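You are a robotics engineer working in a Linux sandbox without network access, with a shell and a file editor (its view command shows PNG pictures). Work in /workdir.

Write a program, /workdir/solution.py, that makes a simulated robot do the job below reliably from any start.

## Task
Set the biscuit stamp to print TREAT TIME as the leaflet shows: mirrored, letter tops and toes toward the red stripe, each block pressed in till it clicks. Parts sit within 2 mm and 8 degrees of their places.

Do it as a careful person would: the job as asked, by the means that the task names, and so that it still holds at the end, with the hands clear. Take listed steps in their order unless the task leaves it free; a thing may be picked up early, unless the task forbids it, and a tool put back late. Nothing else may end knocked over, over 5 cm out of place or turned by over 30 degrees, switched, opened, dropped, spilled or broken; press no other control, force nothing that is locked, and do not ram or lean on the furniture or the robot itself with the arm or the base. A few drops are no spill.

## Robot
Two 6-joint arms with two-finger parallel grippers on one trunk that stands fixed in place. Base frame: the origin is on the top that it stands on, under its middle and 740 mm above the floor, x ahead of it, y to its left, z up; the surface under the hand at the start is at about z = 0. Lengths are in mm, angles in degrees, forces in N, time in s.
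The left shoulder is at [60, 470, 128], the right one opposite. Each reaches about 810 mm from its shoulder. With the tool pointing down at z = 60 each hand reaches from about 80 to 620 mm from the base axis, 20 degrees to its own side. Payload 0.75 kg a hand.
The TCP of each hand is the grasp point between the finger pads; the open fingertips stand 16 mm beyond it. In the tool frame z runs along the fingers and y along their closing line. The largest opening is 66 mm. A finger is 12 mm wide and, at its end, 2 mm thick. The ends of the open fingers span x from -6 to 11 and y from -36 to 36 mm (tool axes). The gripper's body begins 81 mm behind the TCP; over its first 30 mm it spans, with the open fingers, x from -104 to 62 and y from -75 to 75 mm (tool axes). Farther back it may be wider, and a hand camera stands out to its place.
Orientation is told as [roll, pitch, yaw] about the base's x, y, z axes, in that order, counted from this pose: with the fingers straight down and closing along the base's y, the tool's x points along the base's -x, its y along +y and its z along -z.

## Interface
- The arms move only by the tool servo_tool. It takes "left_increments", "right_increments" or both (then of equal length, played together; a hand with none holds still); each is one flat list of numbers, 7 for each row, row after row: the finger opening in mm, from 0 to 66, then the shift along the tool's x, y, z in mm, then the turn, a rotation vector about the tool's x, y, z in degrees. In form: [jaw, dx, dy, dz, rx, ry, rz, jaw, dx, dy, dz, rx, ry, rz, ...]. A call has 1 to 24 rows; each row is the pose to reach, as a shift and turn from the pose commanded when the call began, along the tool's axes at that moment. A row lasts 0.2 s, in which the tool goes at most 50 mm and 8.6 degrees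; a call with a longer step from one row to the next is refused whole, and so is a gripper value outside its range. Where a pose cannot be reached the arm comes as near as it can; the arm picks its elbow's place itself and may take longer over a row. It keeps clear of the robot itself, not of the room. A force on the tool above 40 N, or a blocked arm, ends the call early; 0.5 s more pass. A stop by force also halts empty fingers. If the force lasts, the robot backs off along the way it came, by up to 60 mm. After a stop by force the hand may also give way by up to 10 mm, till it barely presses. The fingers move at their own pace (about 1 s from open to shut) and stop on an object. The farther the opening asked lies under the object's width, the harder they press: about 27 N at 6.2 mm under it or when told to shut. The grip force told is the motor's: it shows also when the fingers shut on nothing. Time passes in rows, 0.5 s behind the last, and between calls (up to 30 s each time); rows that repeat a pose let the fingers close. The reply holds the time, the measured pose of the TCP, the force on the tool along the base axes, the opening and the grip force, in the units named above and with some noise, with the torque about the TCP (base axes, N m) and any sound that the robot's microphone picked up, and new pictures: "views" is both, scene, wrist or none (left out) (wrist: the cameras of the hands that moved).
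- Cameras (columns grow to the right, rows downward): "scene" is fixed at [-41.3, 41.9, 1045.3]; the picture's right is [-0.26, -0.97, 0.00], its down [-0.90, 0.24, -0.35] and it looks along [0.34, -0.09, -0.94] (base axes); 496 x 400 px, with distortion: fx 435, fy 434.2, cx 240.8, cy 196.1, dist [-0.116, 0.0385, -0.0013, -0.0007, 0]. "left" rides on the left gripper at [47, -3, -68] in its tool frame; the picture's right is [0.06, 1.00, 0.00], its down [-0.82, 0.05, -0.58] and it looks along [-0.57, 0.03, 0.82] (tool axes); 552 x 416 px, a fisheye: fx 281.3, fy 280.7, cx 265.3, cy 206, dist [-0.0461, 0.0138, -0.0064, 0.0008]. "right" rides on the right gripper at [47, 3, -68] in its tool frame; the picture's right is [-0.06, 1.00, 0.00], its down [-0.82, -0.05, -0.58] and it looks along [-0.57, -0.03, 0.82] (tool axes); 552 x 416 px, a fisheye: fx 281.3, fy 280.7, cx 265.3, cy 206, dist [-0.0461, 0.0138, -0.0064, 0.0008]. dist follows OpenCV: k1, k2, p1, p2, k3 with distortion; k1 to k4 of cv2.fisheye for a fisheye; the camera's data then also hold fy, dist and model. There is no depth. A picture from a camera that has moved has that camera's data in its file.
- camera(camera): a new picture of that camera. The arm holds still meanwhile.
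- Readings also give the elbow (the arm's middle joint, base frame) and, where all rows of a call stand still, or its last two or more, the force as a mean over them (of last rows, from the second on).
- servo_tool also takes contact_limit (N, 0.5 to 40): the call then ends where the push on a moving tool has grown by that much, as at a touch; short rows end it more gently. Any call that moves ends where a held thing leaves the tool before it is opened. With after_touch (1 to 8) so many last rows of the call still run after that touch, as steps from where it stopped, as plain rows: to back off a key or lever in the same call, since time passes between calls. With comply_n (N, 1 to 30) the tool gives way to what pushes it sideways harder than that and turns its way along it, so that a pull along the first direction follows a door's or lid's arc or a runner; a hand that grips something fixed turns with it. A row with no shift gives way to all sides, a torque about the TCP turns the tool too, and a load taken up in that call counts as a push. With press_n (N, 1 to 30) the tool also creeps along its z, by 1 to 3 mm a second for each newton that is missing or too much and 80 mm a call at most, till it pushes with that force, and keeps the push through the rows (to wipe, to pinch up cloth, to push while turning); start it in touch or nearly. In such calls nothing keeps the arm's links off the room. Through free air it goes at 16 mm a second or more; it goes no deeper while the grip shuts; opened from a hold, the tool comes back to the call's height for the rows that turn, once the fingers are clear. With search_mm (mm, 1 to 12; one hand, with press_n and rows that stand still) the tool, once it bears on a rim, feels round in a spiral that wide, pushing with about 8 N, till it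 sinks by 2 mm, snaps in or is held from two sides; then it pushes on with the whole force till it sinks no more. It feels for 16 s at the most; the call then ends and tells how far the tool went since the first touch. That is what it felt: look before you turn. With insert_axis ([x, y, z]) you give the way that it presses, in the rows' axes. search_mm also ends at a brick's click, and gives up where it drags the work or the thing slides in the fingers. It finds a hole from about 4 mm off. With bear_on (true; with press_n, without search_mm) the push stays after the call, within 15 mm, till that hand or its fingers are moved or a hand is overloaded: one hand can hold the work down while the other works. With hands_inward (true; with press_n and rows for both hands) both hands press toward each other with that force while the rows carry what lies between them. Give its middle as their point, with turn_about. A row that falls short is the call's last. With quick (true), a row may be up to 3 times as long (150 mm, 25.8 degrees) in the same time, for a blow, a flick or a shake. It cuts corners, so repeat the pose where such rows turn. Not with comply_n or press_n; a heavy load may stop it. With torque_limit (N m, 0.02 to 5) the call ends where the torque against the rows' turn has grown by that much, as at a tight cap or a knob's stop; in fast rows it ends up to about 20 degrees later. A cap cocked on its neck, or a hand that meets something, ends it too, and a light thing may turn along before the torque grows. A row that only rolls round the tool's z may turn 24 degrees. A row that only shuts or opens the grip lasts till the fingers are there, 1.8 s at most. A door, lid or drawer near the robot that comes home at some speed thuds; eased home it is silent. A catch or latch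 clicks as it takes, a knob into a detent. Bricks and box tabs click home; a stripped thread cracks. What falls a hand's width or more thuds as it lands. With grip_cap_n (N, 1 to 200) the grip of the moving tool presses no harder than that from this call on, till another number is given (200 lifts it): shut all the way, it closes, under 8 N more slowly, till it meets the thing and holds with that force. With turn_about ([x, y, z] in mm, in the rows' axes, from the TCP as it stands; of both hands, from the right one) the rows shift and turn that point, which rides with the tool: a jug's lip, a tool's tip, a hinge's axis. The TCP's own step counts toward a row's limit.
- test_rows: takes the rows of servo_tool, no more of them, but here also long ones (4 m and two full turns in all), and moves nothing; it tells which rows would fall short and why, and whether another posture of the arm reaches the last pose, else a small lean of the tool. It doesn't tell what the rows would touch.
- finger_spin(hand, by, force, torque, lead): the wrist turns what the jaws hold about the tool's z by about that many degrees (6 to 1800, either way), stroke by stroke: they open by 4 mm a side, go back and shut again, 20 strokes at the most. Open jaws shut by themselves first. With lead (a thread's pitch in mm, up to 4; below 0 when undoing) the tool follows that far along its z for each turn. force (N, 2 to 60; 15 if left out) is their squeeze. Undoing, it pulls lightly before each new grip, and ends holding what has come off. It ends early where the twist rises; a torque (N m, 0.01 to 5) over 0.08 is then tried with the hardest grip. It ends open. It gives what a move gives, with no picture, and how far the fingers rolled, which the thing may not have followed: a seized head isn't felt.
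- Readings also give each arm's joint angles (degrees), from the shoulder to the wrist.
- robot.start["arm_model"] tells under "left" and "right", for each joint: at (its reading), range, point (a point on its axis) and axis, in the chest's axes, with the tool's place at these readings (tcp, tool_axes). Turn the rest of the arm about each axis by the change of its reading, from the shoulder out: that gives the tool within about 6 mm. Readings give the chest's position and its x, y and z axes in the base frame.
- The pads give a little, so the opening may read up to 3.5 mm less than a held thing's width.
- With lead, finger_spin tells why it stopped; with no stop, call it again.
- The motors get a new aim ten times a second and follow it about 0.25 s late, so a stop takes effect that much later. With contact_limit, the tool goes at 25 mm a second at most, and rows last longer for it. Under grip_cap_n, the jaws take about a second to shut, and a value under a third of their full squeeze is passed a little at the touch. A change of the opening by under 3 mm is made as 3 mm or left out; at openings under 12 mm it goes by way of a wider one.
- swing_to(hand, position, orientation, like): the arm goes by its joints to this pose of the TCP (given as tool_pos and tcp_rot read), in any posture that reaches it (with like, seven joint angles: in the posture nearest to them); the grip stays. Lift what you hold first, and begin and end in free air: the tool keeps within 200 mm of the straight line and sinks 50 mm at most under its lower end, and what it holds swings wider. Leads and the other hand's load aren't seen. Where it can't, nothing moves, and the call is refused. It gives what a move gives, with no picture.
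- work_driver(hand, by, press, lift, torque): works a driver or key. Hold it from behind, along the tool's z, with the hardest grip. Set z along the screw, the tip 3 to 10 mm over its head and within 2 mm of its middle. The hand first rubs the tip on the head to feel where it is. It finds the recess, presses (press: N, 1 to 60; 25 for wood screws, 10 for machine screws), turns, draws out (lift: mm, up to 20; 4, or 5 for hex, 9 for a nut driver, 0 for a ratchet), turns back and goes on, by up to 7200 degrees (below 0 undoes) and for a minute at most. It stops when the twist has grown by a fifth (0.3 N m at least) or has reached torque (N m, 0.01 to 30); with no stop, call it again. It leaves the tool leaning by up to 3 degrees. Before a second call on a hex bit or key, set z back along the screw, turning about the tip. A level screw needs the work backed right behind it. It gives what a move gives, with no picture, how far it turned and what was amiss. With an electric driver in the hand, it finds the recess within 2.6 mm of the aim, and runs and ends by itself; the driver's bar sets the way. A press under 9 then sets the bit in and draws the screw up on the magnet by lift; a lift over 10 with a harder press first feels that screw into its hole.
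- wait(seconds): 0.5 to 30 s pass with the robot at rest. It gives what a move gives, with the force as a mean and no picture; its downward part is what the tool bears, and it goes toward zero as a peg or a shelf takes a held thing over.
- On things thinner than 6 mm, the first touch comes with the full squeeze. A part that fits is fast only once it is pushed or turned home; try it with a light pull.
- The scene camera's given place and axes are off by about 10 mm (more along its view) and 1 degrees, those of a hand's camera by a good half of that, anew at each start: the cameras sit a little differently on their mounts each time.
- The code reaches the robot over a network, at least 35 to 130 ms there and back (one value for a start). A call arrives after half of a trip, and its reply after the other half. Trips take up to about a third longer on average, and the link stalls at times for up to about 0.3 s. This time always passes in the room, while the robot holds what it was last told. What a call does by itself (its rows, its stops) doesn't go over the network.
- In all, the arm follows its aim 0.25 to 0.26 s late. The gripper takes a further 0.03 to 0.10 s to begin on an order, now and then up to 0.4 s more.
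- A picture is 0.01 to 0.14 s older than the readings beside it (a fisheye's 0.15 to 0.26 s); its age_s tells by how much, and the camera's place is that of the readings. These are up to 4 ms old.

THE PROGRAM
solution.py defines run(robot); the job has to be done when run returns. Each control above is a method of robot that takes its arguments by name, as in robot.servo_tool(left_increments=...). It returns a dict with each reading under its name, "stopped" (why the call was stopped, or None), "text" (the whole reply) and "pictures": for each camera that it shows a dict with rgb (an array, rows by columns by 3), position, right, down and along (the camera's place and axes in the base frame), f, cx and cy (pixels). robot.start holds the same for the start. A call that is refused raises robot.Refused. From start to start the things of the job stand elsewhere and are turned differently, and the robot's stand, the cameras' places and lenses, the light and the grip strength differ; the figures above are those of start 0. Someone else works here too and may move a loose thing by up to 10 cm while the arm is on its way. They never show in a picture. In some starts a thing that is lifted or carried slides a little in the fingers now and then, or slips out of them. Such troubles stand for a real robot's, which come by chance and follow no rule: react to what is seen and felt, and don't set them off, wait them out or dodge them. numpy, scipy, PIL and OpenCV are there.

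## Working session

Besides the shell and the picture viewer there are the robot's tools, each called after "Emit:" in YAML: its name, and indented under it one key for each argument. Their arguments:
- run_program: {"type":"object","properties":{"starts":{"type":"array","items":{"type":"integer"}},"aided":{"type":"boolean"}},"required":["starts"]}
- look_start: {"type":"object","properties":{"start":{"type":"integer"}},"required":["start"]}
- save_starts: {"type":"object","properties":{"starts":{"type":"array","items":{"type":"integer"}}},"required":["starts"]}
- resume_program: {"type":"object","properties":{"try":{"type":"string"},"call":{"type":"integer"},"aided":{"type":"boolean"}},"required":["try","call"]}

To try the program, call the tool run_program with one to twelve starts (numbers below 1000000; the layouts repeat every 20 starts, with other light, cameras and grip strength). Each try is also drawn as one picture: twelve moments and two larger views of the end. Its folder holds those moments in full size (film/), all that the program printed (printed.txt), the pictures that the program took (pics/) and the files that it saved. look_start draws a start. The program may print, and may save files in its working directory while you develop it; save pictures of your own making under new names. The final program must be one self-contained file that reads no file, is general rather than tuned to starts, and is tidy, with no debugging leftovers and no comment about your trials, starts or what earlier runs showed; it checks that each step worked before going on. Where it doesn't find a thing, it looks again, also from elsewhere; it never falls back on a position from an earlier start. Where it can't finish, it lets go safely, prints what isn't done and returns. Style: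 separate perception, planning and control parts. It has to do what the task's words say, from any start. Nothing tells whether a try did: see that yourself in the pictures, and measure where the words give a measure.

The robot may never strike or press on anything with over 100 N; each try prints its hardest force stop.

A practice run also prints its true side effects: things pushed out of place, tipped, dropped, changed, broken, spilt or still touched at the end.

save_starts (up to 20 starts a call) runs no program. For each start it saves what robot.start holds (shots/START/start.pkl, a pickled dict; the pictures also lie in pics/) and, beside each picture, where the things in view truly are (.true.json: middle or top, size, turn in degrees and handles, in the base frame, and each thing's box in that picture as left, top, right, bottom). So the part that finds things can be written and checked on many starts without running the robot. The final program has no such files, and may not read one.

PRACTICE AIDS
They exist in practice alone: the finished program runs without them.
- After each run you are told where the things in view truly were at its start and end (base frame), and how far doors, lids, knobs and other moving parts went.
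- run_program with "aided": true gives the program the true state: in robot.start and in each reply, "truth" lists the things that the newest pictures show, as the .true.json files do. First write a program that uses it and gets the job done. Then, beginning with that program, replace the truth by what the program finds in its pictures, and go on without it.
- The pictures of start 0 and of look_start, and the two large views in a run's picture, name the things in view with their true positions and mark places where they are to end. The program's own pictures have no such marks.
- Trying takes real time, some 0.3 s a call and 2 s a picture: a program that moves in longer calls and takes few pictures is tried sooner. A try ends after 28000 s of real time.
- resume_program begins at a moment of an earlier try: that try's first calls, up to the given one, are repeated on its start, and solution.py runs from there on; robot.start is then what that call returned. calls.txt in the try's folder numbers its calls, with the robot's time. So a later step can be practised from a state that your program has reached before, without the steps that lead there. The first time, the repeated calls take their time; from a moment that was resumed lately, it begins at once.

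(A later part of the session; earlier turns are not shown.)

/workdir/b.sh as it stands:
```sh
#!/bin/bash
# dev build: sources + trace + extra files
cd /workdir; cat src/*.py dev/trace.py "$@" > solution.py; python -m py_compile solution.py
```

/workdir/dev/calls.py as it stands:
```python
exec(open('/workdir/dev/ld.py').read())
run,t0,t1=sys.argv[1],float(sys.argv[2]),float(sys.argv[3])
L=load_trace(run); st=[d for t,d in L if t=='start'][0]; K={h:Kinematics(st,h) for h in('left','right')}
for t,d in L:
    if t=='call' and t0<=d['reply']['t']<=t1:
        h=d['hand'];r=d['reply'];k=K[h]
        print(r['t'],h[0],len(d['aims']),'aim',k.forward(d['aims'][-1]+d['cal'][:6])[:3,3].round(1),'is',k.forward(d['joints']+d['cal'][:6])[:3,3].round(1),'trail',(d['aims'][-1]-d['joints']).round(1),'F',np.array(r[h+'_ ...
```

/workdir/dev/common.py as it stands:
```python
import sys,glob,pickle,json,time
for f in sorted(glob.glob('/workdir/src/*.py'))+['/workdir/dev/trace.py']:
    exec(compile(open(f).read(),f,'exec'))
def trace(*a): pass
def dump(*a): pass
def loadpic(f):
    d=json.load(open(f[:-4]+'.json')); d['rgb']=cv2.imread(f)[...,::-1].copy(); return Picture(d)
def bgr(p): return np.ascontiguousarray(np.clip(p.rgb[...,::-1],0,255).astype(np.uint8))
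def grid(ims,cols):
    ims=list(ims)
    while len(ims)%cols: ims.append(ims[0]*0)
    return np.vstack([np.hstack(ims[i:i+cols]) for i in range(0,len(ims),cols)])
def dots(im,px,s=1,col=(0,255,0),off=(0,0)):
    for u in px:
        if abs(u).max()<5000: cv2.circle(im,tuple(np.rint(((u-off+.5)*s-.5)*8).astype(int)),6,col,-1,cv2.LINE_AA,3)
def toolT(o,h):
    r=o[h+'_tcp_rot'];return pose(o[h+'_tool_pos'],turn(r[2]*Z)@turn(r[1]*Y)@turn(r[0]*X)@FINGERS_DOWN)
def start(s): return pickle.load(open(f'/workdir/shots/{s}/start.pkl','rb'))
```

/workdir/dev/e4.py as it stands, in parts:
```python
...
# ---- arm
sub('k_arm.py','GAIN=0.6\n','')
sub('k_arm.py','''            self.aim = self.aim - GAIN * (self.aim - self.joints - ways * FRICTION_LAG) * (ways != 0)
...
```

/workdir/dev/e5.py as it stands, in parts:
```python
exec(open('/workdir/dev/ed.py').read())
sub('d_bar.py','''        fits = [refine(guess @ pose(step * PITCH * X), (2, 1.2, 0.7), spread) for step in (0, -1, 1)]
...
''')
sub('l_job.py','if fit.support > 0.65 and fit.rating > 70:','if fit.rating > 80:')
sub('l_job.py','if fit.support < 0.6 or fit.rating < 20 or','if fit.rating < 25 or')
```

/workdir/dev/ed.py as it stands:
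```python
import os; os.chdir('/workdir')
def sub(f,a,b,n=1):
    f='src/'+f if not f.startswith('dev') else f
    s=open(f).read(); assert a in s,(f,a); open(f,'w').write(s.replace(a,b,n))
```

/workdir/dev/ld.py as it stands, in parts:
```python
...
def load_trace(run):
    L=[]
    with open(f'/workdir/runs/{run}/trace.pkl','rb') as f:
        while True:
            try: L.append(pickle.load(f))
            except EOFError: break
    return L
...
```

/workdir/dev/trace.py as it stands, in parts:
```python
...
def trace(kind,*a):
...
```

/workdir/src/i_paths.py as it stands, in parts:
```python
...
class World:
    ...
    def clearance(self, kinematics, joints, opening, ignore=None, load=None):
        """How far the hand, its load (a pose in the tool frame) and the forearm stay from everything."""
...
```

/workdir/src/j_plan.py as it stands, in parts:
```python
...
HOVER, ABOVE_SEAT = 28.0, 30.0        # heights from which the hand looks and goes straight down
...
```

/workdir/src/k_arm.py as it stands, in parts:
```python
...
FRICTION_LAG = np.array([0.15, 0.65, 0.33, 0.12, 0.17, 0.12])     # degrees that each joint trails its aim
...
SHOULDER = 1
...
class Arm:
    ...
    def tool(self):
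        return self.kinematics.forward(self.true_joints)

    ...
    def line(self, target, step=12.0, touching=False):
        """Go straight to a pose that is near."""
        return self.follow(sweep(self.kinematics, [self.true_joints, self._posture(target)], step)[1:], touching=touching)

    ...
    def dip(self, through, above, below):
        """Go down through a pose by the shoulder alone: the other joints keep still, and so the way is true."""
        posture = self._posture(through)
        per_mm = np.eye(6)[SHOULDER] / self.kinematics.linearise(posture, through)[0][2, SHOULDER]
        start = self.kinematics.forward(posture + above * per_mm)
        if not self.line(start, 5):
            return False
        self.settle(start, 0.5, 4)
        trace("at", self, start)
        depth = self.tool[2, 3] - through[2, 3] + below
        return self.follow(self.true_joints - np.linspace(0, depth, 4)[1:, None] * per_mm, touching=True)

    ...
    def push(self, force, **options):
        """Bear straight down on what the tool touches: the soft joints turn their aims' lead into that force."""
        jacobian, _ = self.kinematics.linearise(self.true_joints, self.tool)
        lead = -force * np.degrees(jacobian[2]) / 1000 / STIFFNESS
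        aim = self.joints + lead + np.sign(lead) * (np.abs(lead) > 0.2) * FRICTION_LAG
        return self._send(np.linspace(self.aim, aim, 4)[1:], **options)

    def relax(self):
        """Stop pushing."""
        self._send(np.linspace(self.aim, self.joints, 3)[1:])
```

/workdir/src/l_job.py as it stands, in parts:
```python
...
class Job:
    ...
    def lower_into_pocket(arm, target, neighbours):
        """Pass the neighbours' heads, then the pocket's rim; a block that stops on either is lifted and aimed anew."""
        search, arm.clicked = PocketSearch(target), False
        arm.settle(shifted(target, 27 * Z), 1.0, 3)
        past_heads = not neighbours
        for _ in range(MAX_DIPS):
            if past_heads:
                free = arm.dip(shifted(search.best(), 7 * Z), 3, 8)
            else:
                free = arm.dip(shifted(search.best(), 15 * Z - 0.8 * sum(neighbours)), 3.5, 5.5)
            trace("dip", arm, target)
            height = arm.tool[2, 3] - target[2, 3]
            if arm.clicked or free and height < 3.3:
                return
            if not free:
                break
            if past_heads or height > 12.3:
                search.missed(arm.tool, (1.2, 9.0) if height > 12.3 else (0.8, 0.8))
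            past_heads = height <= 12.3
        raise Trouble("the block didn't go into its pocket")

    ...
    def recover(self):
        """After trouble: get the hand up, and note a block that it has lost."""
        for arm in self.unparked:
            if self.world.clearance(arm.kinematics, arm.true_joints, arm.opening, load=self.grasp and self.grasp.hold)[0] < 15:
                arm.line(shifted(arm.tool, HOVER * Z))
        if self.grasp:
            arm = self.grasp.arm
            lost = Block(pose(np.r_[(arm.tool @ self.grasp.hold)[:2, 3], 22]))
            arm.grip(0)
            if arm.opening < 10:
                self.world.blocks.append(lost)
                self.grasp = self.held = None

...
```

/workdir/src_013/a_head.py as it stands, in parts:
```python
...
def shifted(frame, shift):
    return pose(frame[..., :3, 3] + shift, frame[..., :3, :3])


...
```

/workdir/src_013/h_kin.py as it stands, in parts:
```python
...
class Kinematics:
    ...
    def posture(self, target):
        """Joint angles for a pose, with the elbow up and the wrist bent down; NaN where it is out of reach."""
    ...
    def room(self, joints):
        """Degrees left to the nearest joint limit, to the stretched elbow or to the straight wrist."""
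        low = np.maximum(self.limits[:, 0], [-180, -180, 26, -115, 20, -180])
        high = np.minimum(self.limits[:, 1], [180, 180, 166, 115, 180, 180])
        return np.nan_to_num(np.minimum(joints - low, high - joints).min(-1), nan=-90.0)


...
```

```bash
cd /workdir && cat dev/ld.py && python - <<'E'
exec(open('/workdir/dev/ld.py').read())
L=load_trace('017_start4')
for t,d in L:
    if t=='call' and 197<=d['reply']['t']<=203:
        print(d['reply']['t'],d['reply']['stopped'],d['reply']['text'][:900]); print(d['aims'].round(1)); print(d['joints'].round(1))
E
python dev/calls.py 017_start2 680 790
```

```text
exec(open('/workdir/dev/common.py').read())
import os
def load_trace(run):
    L=[]
    with open(f'/workdir/runs/{run}/trace.pkl','rb') as f:
        while True:
            try: L.append(pickle.load(f))
            except EOFError: break
    return L
def run_pics(run,final=True):
    """pictures of a run with the calibrated frames"""
    L=load_trace(run); s=int(run.split('start')[1].split('_')[0])
    st=start(s) if s<20 else [d for t,d in L if t=='start'][0]
    calls=[d for t,d in L if t=='call' and d['pics']]
    out=[]
    for h in('left','right'):
        fs=sorted(glob.glob(f'/workdir/runs/{run}/pics/*_{h}.png'),key=lambda f:int(os.path.basename(f).split('_')[0]))[1:]
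        cs=[c for c in calls if h in c['pics']]
        k=Kinematics(st,h)
        for f,c in zip(fs,cs):
            cal=Calibration(k,(cs[-1] if final else c)['mount']); cal.values=(cs[-1] if final else c)['cal']
            p=loadpic(f); p.name=os.path.basename(f)[:-4]; p.hand=h; p.joints=c['joints']; p.frame=cal.camera(p.joints); p.tool=k.forward(p.joints+cal.offsets); p.opening=c['reply'][h+'_opening']; p.call=c; p.mount=cal.mount()
            cover_fingers(p,cal.mount(),p.opening); out.append(p)
    return sorted(out,key=lambda p:int(p.name.split('_')[0]))
def crop(p,centre,r,s):
    c=np.rint(centre).astype(int); im=cv2.copyMakeBorder(bgr(p),r,r,r,r,0)
    c=np.clip(c,0,p.size-1)
    return cv2.resize(im[c[1]:c[1]+2*r,c[0]:c[0]+2*r],None,fx=s,fy=s,interpolation=cv2.INTER_CUBIC),c-r
def saved_pics(f='/workdir/v/pics013.pkl'):
    out=[]
    for d in pickle.load(open(f,'rb')):
        p=Picture.__new__(Picture); p.__dict__.update(d)
        if 'held' in d: h=Fit(None); h.__dict__.update(d['held']); p.held=h
        out.append(p)
    return out
def wake(p):
    p.rgb=p.rgb.astype(np.float32); p.smooth=cv2.GaussianBlur(p.rgb,(0,0),.7); return p
197.3 None t: 197.3
left_tool_pos: [99.7, 336.9, 88.2]
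left_tcp_rot: [3.7, 19.4, -56.9]
left_force: [0.9, -0.2, 2.9]
left_moment: [0.16, -0.01, -0.03]
left_opening: 66.0
left_grasp_force: 0.1
left_joint angles: [71.6, -20.9, 0.0, 141.7, 1.3, 79.0, 13.6]
left_elbow: [44.0, 519.0, 429.0]
right_tool_pos: [224.4, -447.5, 250.9]
right_tcp_rot: [1.4, -0.4, 22.0]
right_force: [2.1, 1.9, 2.1]
right_moment: [0.06, -0.14, 0.03]
right_opening: 66.0
right_grasp_force: 0.1
right_joint angles: [6.0, -36.5, 0.0, 117.7, 1.5, 98.8, -15.8]
right_elbow: [-70.0, -483.9, 405.0]
left joints allow a turn about the tool's z of: [60.0, -10.0]
chest position: [0.2, -0.1, 128.0]
chest axes: [[1.0, 0.0, 0.0], [0.0, 1.0, 0.0], [0.0, 0.0, 1.0]]
[[ 12.5 -33.  121.9  -0.2  98.3  -9.4]
 [ 21.  -31.3 124.8   0.1  95.5  -6. ]
 [ 29.5 -29.7 127.8   0.3  92.8  -2.7]
 [ 38.  -28.  130.7   0.6  90.    0.6]
 [ 46.5 -26.4 133.6   0.9  87.3   3.9]
 [ 55.1 -24.7 136.5   1.2  84.5   7.2]
 [ 63.6 -23.1 139.4   1.5  81.8  10.6]
 [ 72.1 -21.4 142.3   1.7  79.   13.9]
 [ 72.1 -21.4 142.3   1.7  79.   13.9]]
[ 71.6 -20.9 141.7   1.3  79.   13.6]
198.1 None t: 198.1
left_tool_pos: [99.5, 337.3, 87.9]
left_tcp_rot: [3.7, 19.5, -56.9]
left_force: [0.9, -0.8, 2.9]
left_mean force: [1.34, -0.6, 2.43]
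left_moment: [0.13, -0.01, -0.05]
left_opening: 66.0
left_grasp_force: 0.0
left_joint angles: [71.6, -20.9, 0.0, 141.8, 1.3, 79.0, 13.6]
left_elbow: [44.0, 518.9, 429.8]
right_tool_pos: [224.3, -447.5, 250.8]
right_tcp_rot: [1.4, -0.4, 22.0]
right_force: [1.5, 0.7, 0.8]
right_mean force: [2.1, 0.93, 1.15]
right_moment: [0.06, -0.11, -0.01]
right_opening: 66.0
right_grasp_force: 0.0
right_joint angles: [6.0, -36.5, 0.0, 117.7, 1.5, 98.8, -15.8]
right_elbow: [-70.0, -483.9, 405.0]
left joints allow a turn about the tool's z of: [60.0, -10.0]
chest position: [0.2, -0.1, 128.0]
chest axes: [[1.0, 0.0, 0.0], [0.0, 1.0, 0.0], [0.0, 0.0, 1.0]]
[[ 71.8 -20.4 142.1   1.4  78.9  13.7]]
[ 71.6 -20.9 141.8   1.3  79.   13.6]
199.8 None t: 199.8
left_tool_pos: [149.1, 378.1, 91.5]
left_tcp_rot: [1.8, 18.9, -57.0]
left_force: [2.1, -3.4, -0.3]
left_moment: [-0.17, -0.02, 0.07]
left_opening: 66.0
left_grasp_force: 0.0
left_joint angles: [51.4, -24.8, 0.0, 143.6, -3.6, 79.8, -4.7]
left_elbow: [14.9, 526.0, 425.0]
left hand out of reach, approached as far as the arm can: row 3 (row 3: the arm would meet the robot's body; short by 7.0 mm and 0.0 degrees)
right_tool_pos: [224.2, -447.6, 250.7]
right_tcp_rot: [1.4, -0.4, 22.0]
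right_force: [1.3, 0.8, 1.1]
right_moment: [0.08, -0.1, 0.02]
right_opening: 66.0
right_grasp_force: 0.1
right_joint angles: [6.0, -36.5, 0.0, 117.7, 1.4, 98.9, -15.8]
right_elbow: [-70.0, -483.9, 405.0]
left joints allow a turn about the tool's z of: [0.0, -10.0]
chest position: [0.2, -0.1, 128.0]
chest axes: [[1.0, 0.0, 0.0], [0.0, 1.0, 0.0], [0.0, 0.0, 1.0]]
[[ 63.9 -22.6 142.7  -0.8  79.4   6.6]
 [ 56.2 -23.6 143.2  -2.7  79.7  -0.3]
 [ 48.6 -24.7 143.8  -4.7  79.9  -7.2]
 [ 48.6 -24.7 143.8  -4.7  79.9  -7.2]]
[ 51.4 -24.8 143.7  -3.6  79.8  -4.7]
202.6 None t: 202.6
left_tool_pos: [215.3, 461.1, 248.3]
left_tcp_rot: [0.7, 4.6, -16.8]
left_force: [-0.7, -0.1, -4.6]
left_moment: [0.07, -0.2, 0.02]
left_opening: 66.0
left_grasp_force: 0.2
left_joint angles: [5.3, -35.6, 0.0, 117.8, -1.6, 102.3, -11.9]
left_elbow: [-65.9, 482.0, 406.8]
right_tool_pos: [223.9, -447.8, 250.5]
right_tcp_rot: [1.4, -0.3, 22.0]
right_force: [1.8, -0.1, 1.4]
right_moment: [0.03, -0.09, -0.03]
right_opening: 66.0
right_grasp_force: 0.1
right_joint angles: [6.0, -36.5, 0.0, 117.8, 1.4, 98.9, -15.8]
right_elbow: [-70.0, -483.9, 405.0]
left joints allow a turn about the tool's z of: [160.0, -180.0]
chest position: [0.2, -0.1, 128.0]
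chest axes: [[1.0, 0.0, 0.0], [0.0, 1.0, 0.0], [0.0, 0.0, 1.0]]
[[ 44.8 -26.9 139.6  -3.2  83.1  -5.7]
 [ 38.3 -28.4 135.9  -2.9  86.3  -6.6]
 [ 31.9 -29.9 132.2  -2.6  89.5  -7.4]
 [ 25.4 -31.4 128.5  -2.3  92.6  -8.3]
 [ 18.9 -32.9 124.8  -2.1  95.8  -9.2]
 [ 12.5 -34.3 121.1  -1.8  98.9 -10.1]
 [  6.  -35.8 117.4  -1.5 102.1 -10.9]
 [  6.  -35.8 117.4  -1.5 102.1 -10.9]]
[  5.3 -35.6 117.8  -1.6 102.3 -11.9]
680.7 r 1 aim [226.9  62.9 103.6] is [228.8  62.8  99.5] trail [ 0.1 -0.6  0.3  0.1 -0.1  0.1] F [3.2 7.9 1.6] op 22.8 {'views': 'wrist'}  
681.8 r 2 aim [229.   61.4  88.5] is [229.2  62.4  91.4] trail [ 0.   0.1  0.5 -0.1 -0.2  0.2] F [1.  3.9 3.3] op 22.8 {}  
683.0 r 3 aim [229.6  62.   73.7] is [229.2  62.4  77. ] trail [-0.1  0.5 -0.3  0.2  0.3 -0.1] F [0.  3.2 3.2] op 22.8 {}  
684.1 r 2 aim [228.9  64.6  88.1] is [229.3  62.9  77.9] trail [ 0.  -1.1  0.1  0.2 -0.3 -0.2] F [-1.5 -2.3 -3.4] op 22.8 {}  
685.1 r 2 aim [228.7  63.9  88.1] is [229.4  62.7  78.3] trail [-0.  -1.  -0.   0.3 -0.  -0.3] F [ 3.1  9.  -0.7] op 22.8 {}  
686.1 r 2 aim [228.7  63.8  88.2] is [228.3  63.2  79.3] trail [ 0.  -0.9 -0.  -0.1 -0.  -0.2] F [ 4.9 14.   0.7] op 22.8 {}  
687.1 r 2 aim [229.7  64.3  88.1] is [228.5  64.3  80.1] trail [-0.  -0.8  0.  -0.3  0.1  0.3] F [ 4.  14.7 -0.9] op 22.8 {}  
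688.5 r 4 aim [228.1  63.1  66.4] is [229.   63.3  76.4] trail [ 0.   1.  -0.   0.2 -0.1  0. ] F [1.2 3.  3. ] op 22.8 {}  
689.8 r 3 aim [229.7  64.1  89.8] is [228.8  62.4  80.2] trail [ 0.  -0.9 -0.2 -0.2 -0.1  0.3] F [ 2.1  6.1 -2.4] op 22.8 {}  
690.9 r 2 aim [229.4  64.3  83.2] is [228.7  62.5  80.9] trail [-0.   0.1 -0.6 -0.   0.  -0. ] F [ 1.1  2.2 -1.3] op 22.8 {}  
691.9 r 2 aim [229.3  64.3  83.6] is [229.5  64.3  83.7] trail [ 0.  -0.   0.1  0.  -0.  -0.2] F [-2.3 -4.8 -2.6] op 22.8 {}  
693.0 r 2 aim [228.7  61.9  80.1] is [229.6  63.4  83.2] trail [ 0.   0.   0.5  0.1 -0.1 -0.2] F [2.8 7.1 0.7] op 22.8 {}  
694.0 r 2 aim [228.3  62.2  75.4] is [228.4  62.2  82.3] trail [-0.   0.8 -0.1  0.1 -0.  -0.2] F [-1.6 -7.  -1.1] op 22.8 {}  
695.4 r 4 aim [227.9  60.8  66.4] is [228.5  61.7  77.7] trail [-0.   1.2  0.   0.1 -0.  -0. ] F [-0.3 -1.1  1.1] op 22.8 {}  
696.5 r 2 aim [229.4  63.   86.3] is [230.2  62.5  80.8] trail [ 0.1 -0.6  0.1  0.1  0.   0. ] F [ 3.1 10.  -0.2] op 22.8 {}  
697.5 r 2 aim [229.   64.6  83.2] is [229.2  63.3  81.4] trail [-0.   0.  -0.4  0.2  0.1 -0.2] F [ 0.7  1.2 -0.7] op 22.8 {}  
699.0 r 4 aim [228.8  61.9  66.4] is [229.6  63.5  77.5] trail [ 0.   1.   0.3  0.1 -0.1 -0. ] F [-2.  -5.4  0.8] op 22.8 {}  
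700.0 r 2 aim [227.2  62.3  86.3] is [229.4  62.6  80.8] trail [ 0.2 -0.8  0.4 -0.   0.   0. ] F [ 5.  14.   0.7] op 22.8 {}  
701.0 r 2 aim [229.   64.5  83.1] is [230.   64.9  85.1] trail [-0.   0.   0.4  0.3 -0.2 -0. ] F [-2.4 -6.2 -2.7] op 22.8 {}  
702.0 r 2 aim [228.2  62.   80.4] is [229.1  63.9  82.6] trail [0.  0.  0.4 0.1 0.2 0. ] F [ 3.   5.8 -0.4] op 22.8 {}  
703.0 r 2 aim [228.5  62.   79.9] is [228.9  63.1  81.5] trail [ 0.  -0.   0.3 -0.   0.   0. ] F [3.  8.8 0.8] op 22.8 {}  
704.5 r 4 aim [228.5  61.7  66.4] is [228.5  62.6  76.4] trail [-0.   1.  -0.  -0.  -0.   0.1] F [-1.2 -3.9  2. ] op 22.8 {}  
705.7 r 3 aim [229.4  62.4  86.3] is [228.9  62.   79.6] trail [ 0.  -0.7  0.1 -0.2 -0.1  0.2] F [ 4.2 14.7  0.3] op 22.8 {}  
706.7 r 2 aim [229.4  63.7  88.1] is [228.9  62.   79.8] trail [ 0.  -0.8  0.   0.  -0.3  0. ] F [ 2.3  6.3 -3. ] op 22.8 {}  
707.7 r 2 aim [229.5  63.7  88.1] is [228.8  62.1  80.5] trail [-0.  -0.8 -0.   0.  -0.3 -0. ] F [ 0.8  3.5 -2.7] op 22.8 {}  
708.7 r 2 aim [229.4  63.9  83.2] is [229.2  62.8  80.8] trail [ 0.   0.  -0.5 -0.   0.2  0. ] F [ 0.7  3.5 -0.5] op 22.8 {}  
710.1 r 4 aim [228.8  61.4  66.4] is [229.6  62.8  79. ] trail [-0.   1.1  0.4  0.1 -0.3 -0. ] F [-1.7 -7.4 -0.7] op 22.8 {}  
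711.2 r 2 aim [228.8  61.8  86.3] is [229.4  62.1  81.7] trail [ 0.  -0.7  0.4  0.  -0.1  0.2] F [ 3.8 10.  -3. ] op 22.8 {}  
712.2 r 2 aim [228.8  63.2  81.8] is [229.4  62.1  81.9] trail [-0.   0.   0.   0.3 -0.3  0. ] F [ 1.6  5.5 -1.3] op 22.8 {}  
713.2 r 2 aim [228.8  63.2  82. ] is [229.4  62.2  82.4] trail [ 0.   0.   0.   0.3 -0.3  0. ] F [ 1.3  5.5 -1.4] op 22.8 {}  
714.3 r 2 aim [228.6  62.7  75.4] is [229.3  62.3  82.8] trail [ 0.   0.7  0.   0.2 -0.3  0. ] F [-1.5 -3.8 -1.2] op 22.8 {}  
715.7 r 4 aim [228.8  60.8  66.4] is [228.8  62.1  77.9] trail [-0.   1.2 -0.1 -0.1  0.1 -0. ] F [-2.5 -8.7 -0.8] op 22.8 {}  
716.7 r 2 aim [229.4  61.7  86.3] is [228.7  62.5  81. ] trail [ 0.  -0.9  0.6 -0.3 -0.3  0.2] F [ 2.7  7.6 -1.8] op 22.8 {}  
717.7 r 2 aim [229.4  61.7  88.1] is [229.   62.6  82.8] trail [ 0.  -0.5 -0.  -0.3  0.3  0. ] F [ 2.9  9.3 -2.8] op 22.8 {}  
718.7 r 2 aim [229.   60.6  80.2] is [229.4  62.   82.5] trail [-0.   0.   0.4  0.  -0.  -0. ] F [ 3.   9.3 -0.2] op 22.8 {}  
720.1 r 4 aim [228.9  60.5  66.4] is [228.7  61.1  77.7] trail [-0.   1.3 -0.2 -0.  -0.   0. ] F [-3.9 -9.8 -1.5] op 22.8 {}  
721.2 r 2 aim [229.   61.   86.3] is [228.9  61.1  82.1] trail [-0.  -0.6  0.2 -0.  -0.1  0. ] F [ 4.3 10.6 -0.7] op 22.8 {}  
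722.6 r 4 aim [228.5  59.6  66.4] is [229.1  60.5  79.2] trail [-0.   1.3  0.1  0.1 -0.1 -0. ] F [ -2.8 -11.1   0.3] op 22.8 {}  
723.8 r 3 aim [227.2  67.1  77.2] is [229.8  65.4  86.7] trail [ 0.3  1.2 -0.5  0.1 -0.   0.2] F [ -2.1 -10.   -1.8] op 22.8 {}  
724.8 r 2 aim [228.6  66.6  75.4] is [229.6  66.5  84.2] trail [-0.   0.9  0.   0.3 -0.2  0. ] F [-1.5 -7.   0.1] op 22.8 {}  
725.9 r 2 aim [228.4  66.   75.4] is [229.2  66.7  82.8] trail [ 0.   0.8 -0.   0.1  0.1 -0. ] F [0.6 2.3 2. ] op 22.8 {}  
727.3 r 4 aim [228.8  65.3  66.4] is [228.6  66.3  72.2] trail [-0.   0.7 -0.1 -0.1  0.2  0. ] F [ -3.5 -11.3  -0.8] op 22.8 {}  
728.3 r 2 aim [228.   65.9  77.9] is [228.7  65.4  70.7] trail [ 0.2 -1.   0.5 -0.2 -0.4  0.1] F [ 5.4 14.6  2.4] op 22.8 {}  
729.3 r 2 aim [229.   66.2  79.7] is [228.9  65.6  73.2] trail [ 0.  -0.8  0.3  0.  -0.3  0. ] F [-0.7 -3.  -4.1] op 22.8 {}  
730.7 r 4 aim [228.3  63.7  55.9] is [228.8  66.2  70.8] trail [-0.   1.4  0.3 -0.  -0.  -0. ] F [ -4.  -13.2   7.2] op 22.8 {}  
732.2 r 4 aim [229.   66.9 106.9] is [228.6  66.   95.6] trail [-0.  -0.9 -0.5 -0.   0.3  0.2] F [ 0.7  0.7 -4.1] op 22.8 {}  
733.4 r 3 aim [228.6  66.   95.6] is [228.6  66.1  95.8] trail [-0.  0.  0. -0. -0. -0.] F [2.4 7.1 0.8] op 22.8 {}  
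734.2 r 1 aim [228.6  66.   95.6] is [228.6  66.1  95.9] trail [-0.  0.  0. -0. -0. -0.] F [2.8 6.2 1. ] op 22.8 {'views': 'wrist'}  
735.3 r 2 aim [230.8  61.4  98.1] is [227.8  62.3  91. ] trail [-0.2 -0.6 -0.3 -0.2  0.4 -0.1] F [ 3.7 16.3  1.6] op 22.8 {}  
736.1 r 1 aim [230.1  61.5  96.7] is [227.9  62.3  91.3] trail [-0.2 -0.6 -0.  -0.2  0.1 -0.1] F [ 4.7 15.4  1. ] op 22.8 {'views': 'wrist'}  
737.2 r 2 aim [229.   61.4  88.7] is [228.9  61.8  89.7] trail [ 0.   0.   0.1 -0.1 -0.  -0.1] F [ 2.   4.4 -0.1] op 22.8 {}  
738.4 r 3 aim [228.2  62.1  73.9] is [228.8  63.5  84.6] trail [-0.   0.8  0.5  0.1 -0.3  0. ] F [1.5 3.4 2.9] op 22.8 {}  
739.5 r 2 aim [229.2  62.6  75.6] is [229.1  63.6  84.3] trail [-0.   0.9 -0.  -0.1  0.1  0. ] F [0.5 0.  0.4] op 22.8 {}  
740.5 r 2 aim [228.6  62.1  75.6] is [228.9  62.9  82.7] trail [ 0.   0.5  0.4 -0.  -0.3 -0.2] F [ -3.6 -12.8  -1.4] op 22.8 {}  
741.9 r 4 aim [228.5  61.4  66.6] is [228.8  62.5  75.2] trail [-0.   1.  -0.2  0.   0.3 -0. ] F [-0.3  0.   1.8] op 22.8 {}  
742.9 r 2 aim [229.9  62.   78. ] is [228.6  61.7  69.3] trail [-0.1 -0.8 -0.2  0.   0.2 -0.2] F [ 5.4 15.1  0.6] op 22.8 {}  
743.9 r 2 aim [229.2  63.5  79.8] is [228.9  62.8  71.1] trail [-0.  -1.1  0.3  0.  -0.3 -0.2] F [ 0.7  1.8 -4.2] op 22.8 {}  
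744.9 r 2 aim [228.8  62.4  79.7] is [229.   62.7  72.5] trail [ 0.  -0.7 -0.  -0.   0.3  0.1] F [ 3.2 10.4 -0.8] op 22.8 {}  
746.3 r 4 aim [228.5  60.9  56.1] is [228.8  61.4  67.5] trail [ 0.   1.3 -0.3  0.   0.   0. ] F [ 0.1 -3.3  1. ] op 22.8 {}  
747.5 r 3 aim [228.3  64.2  81.5] is [228.8  61.5  72.5] trail [ 0.2 -0.6 -0.6 -0.2  0.1  0.4] F [ 0.4  1.5 -4.1] op 22.8 {}  
748.5 r 2 aim [229.5  63.7  79.8] is [228.8  61.8  73.1] trail [-0.  -0.7 -0.   0.  -0.4 -0. ] F [ 3.2  9.5 -0.2] op 22.8 {}  
749.6 r 2 aim [229.3  63.2  73.1] is [229.2  63.1  73.3] trail [-0.   0.   0.  -0.  -0.  -0.3] F [2.  8.7 0. ] op 22.8 {}  
750.6 r 2 aim [228.8  62.1  73.3] is [228.4  61.2  71.9] trail [ 0.   0.  -0.3 -0.1  0.   0.2] F [-1.3 -4.  -2.8] op 22.8 {}  
751.7 r 2 aim [229.2  63.8  79.8] is [229.5  62.5  73.3] trail [ 0.  -0.7  0.1  0.2 -0.3 -0. ] F [ 2.5  8.1 -1.4] op 22.8 {}  
753.1 r 4 aim [228.9  60.6  56.1] is [229.2  63.2  70.7] trail [-0.   1.5 -0.1 -0.1  0.3 -0. ] F [-0.8 -1.9  5.2] op 22.8 {}  
754.1 r 2 aim [229.6  63.   75.2] is [228.9  62.1  71.3] trail [ 0.  -0.  -0.7 -0.2  0.5 -0.2] F [ 1.7  7.2 -2.1] op 22.8 {}  
755.2 r 2 aim [229.2  62.9  79.9] is [229.   62.4  74.8] trail [ 0.  -0.5  0.   0.  -0.  -0.3] F [ 3.   8.3 -2.4] op 22.8 {}  
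756.6 r 4 aim [228.4  60.4  56.1] is [228.9  61.6  67.7] trail [ 0.   1.3 -0.1 -0.   0.1  0. ] F [-2.9 -9.2 -1.1] op 22.8 {}  
757.8 r 3 aim [228.2  64.2  81.5] is [229.1  62.8  74.5] trail [ 0.2 -0.5 -0.4 -0.1  0.2 -0.1] F [ 2.   4.8 -3.6] op 22.8 {}  
759.2 r 4 aim [228.5  60.8  56.1] is [228.9  62.7  70.2] trail [-0.   1.4  0.  -0.   0.1 -0. ] F [ -2.8 -10.2   2.3] op 22.8 {}  
760.2 r 2 aim [226.6  61.7  78. ] is [228.   62.9  73.6] trail [ 0.1 -0.7  0.4 -0.   0.1  0.1] F [ 5.1 14.3 -0.9] op 22.8 {}  
761.2 r 2 aim [228.6  61.8  73.6] is [228.4  62.   73.4] trail [-0.   0.  -0.1  0.   0.1 -0. ] F [-0.8 -3.8 -2.9] op 22.8 {}  
762.3 r 2 aim [228.1  63.2  73.4] is [227.7  63.3  74.6] trail [ 0.   0.   0.2 -0.2 -0.2  0. ] F [-1.7 -3.1 -2.4] op 22.8 {}  
763.3 r 2 aim [228.4  61.1  72. ] is [228.6  61.5  71.1] trail [ 0.   0.  -0.2  0.   0.3 -0. ] F [ 1.   4.9 -1.5] op 22.8 {}  
764.4 r 2 aim [228.3  63.8  79.8] is [228.5  63.1  76.1] trail [ 0.  -0.4  0.1  0.1 -0.2  0. ] F [ 2.6 10.7 -1.1] op 22.8 {}  
765.8 r 4 aim [227.8  60.9  56.1] is [228.2  62.5  69.9] trail [-0.   1.4 -0.   0.1  0.  -0. ] F [ -3.3 -10.7   2.6] op 22.8 {}  
766.8 r 2 aim [231.1  63.2  81.5] is [230.   61.6  73.2] trail [-0.  -0.7 -0.3 -0.1 -0.1  0.1] F [-0.2  1.1 -3.6] op 22.8 {}  
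767.8 r 2 aim [229.5  63.1  73.2] is [230.2  62.2  72.6] trail [-0.   0.  -0.1  0.3 -0.1  0.2] F [-1.2 -5.5 -2.3] op 22.8 {}  
769.2 r 4 aim [229.6  60.4  56.1] is [229.8  62.4  69.7] trail [-0.   1.3  0.2 -0.1 -0.1 -0.1] F [ -4.4 -10.7   2.3] op 22.8 {}  
770.2 r 2 aim [227.2  62.3  78. ] is [228.3  62.2  74.5] trail [ 0.1 -0.5  0.3  0.1 -0.1  0.1] F [ 4.1 14.  -0.4] op 22.8 {}  
771.6 r 4 aim [227.7  60.2  56.1] is [228.6  62.1  69.6] trail [0.  1.4 0.  0.  0.1 0. ] F [-2.6 -8.2  2.2] op 22.8 {}  
772.7 r 2 aim [231.3  62.7  81.5] is [228.7  62.6  72.5] trail [-0.3 -1.   0.1  0.1 -0.1 -0.1] F [ 0.2  1.8 -4.2] op 22.8 {}  
773.7 r 2 aim [230.3  61.7  79.8] is [229.9  61.3  73.8] trail [ 0.  -0.7  0.2 -0.1 -0.2 -0.1] F [ 1.   5.3 -2.3] op 22.8 {}  
774.7 r 2 aim [230.2  62.3  73.8] is [230.3  62.5  72.5] trail [ 0.   0.  -0.3 -0.   0.4 -0.1] F [ 1.9  7.1 -0.2] op 22.8 {}  
775.8 r 2 aim [230.   61.7  79.8] is [230.3  61.6  76.1] trail [ 0.  -0.4  0.1  0.   0.  -0.1] F [ 4.9 15.6  0.6] op 22.8 {}  
776.9 r 2 aim [229.4  61.9  67.1] is [229.9  61.8  75.3] trail [-0.   0.9 -0.2  0.2 -0.  -0.1] F [-2.8 -6.5 -0.1] op 22.8 {}  
778.3 r 4 aim [229.2  59.8  56.1] is [229.3  62.   65.8] trail [-0.   0.8  0.4 -0.1 -0.1 -0. ] F [ -4.3 -11.3  -1.7] op 22.8 {}  
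779.7 r 4 aim [226.7  53.5  36. ] is [229.1  62.   63.8] trail [ 0.   2.2  1.3 -0.1  0.1  0. ] F [ 1.5  6.  16.8] op 22.8 {} snap 
780.9 r 3 aim [229.1  62.   63.8] is [229.3  62.3  64.5] trail [ 0.  -0.   0.2 -0.  -0.1  0.1] F [-3.5 -8.3 -5.3] op 22.8 {}  
783.0 r 3 aim [229.3  62.3  64.5] is [229.3  63.5  66.1] trail [ 0.  -0.   0.3 -0.1 -0.1  0. ] F [-2.  -5.4 -2.3] op 39.8 {}  
784.4 r 4 aim [229.6  64.3 102.2] is [228.9  64.4  95.4] trail [ 0.  -0.7  0.  -0.2  0.1  0. ] F [ 0.8  0.1 -3.5] op 39.8 {}  
785.2 r 1 aim [229.1  64.9 102.9] is [229.1  64.7  95.9] trail [ 0.  -0.7 -0.1 -0.   0.1  0. ] F [-0.1  0.3 -3.6] op 39.8 {'views': 'wrist'}  
787.3 r 7 aim [396.9 -27.3  98.7] is [398.7 -28.   92.9] trail [ 0.4 -0.8  0.3 -0.8 -0.2  0.5] F [ 8.9  9.4 -0.5] op 65.8 {}  
788.1 r 1 aim [399.  -28.8  97.6] is [398.6 -28.1  93.2] trail [-0.1 -0.6  0.2  0.  -0.1 -0.1] F [ 7.4  8.8 -0.5] op 65.8 {'views': 'wrist'}  
```

```bash
cd /workdir && python - <<'E'
exec(open('/workdir/dev/ed.py').read())
sub('k_arm.py',"""        depth = self.tool[2, 3] - through[2, 3] + below
""","""        depth = self.tool[2, 3] - through[2, 3] + below + 0.4 * FRICTION_LAG[SHOULDER] / abs(per_mm[SHOULDER])
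""")
sub('l_job.py',"""            trace("dip", arm, target)
            height = arm.tool[2, 3] - target[2, 3]
""","""            trace("dip", arm, target)
            if free and not arm.clicked and 3.3 < arm.tool[2, 3] - target[2, 3] < 5.8:
                free = arm.push(12)
                arm.relax()
                trace("dip", arm, target)
            height = arm.tool[2, 3] - target[2, 3]
""")
sub('l_job.py',"""            if self.world.clearance(arm.kinematics, arm.true_joints, arm.opening, load=self.grasp and self.grasp.hold)[0] < 15:
                arm.line(shifted(arm.tool, HOVER * Z))
""","""            lifted = shifted(arm.tool, HOVER * Z)
            if lifted[2, 3] < 180 and arm.kinematics.room(arm.kinematics.posture(lifted)) > 0:
                arm.line(lifted)
""")
E
./b.sh
```

```text
(no output)
```

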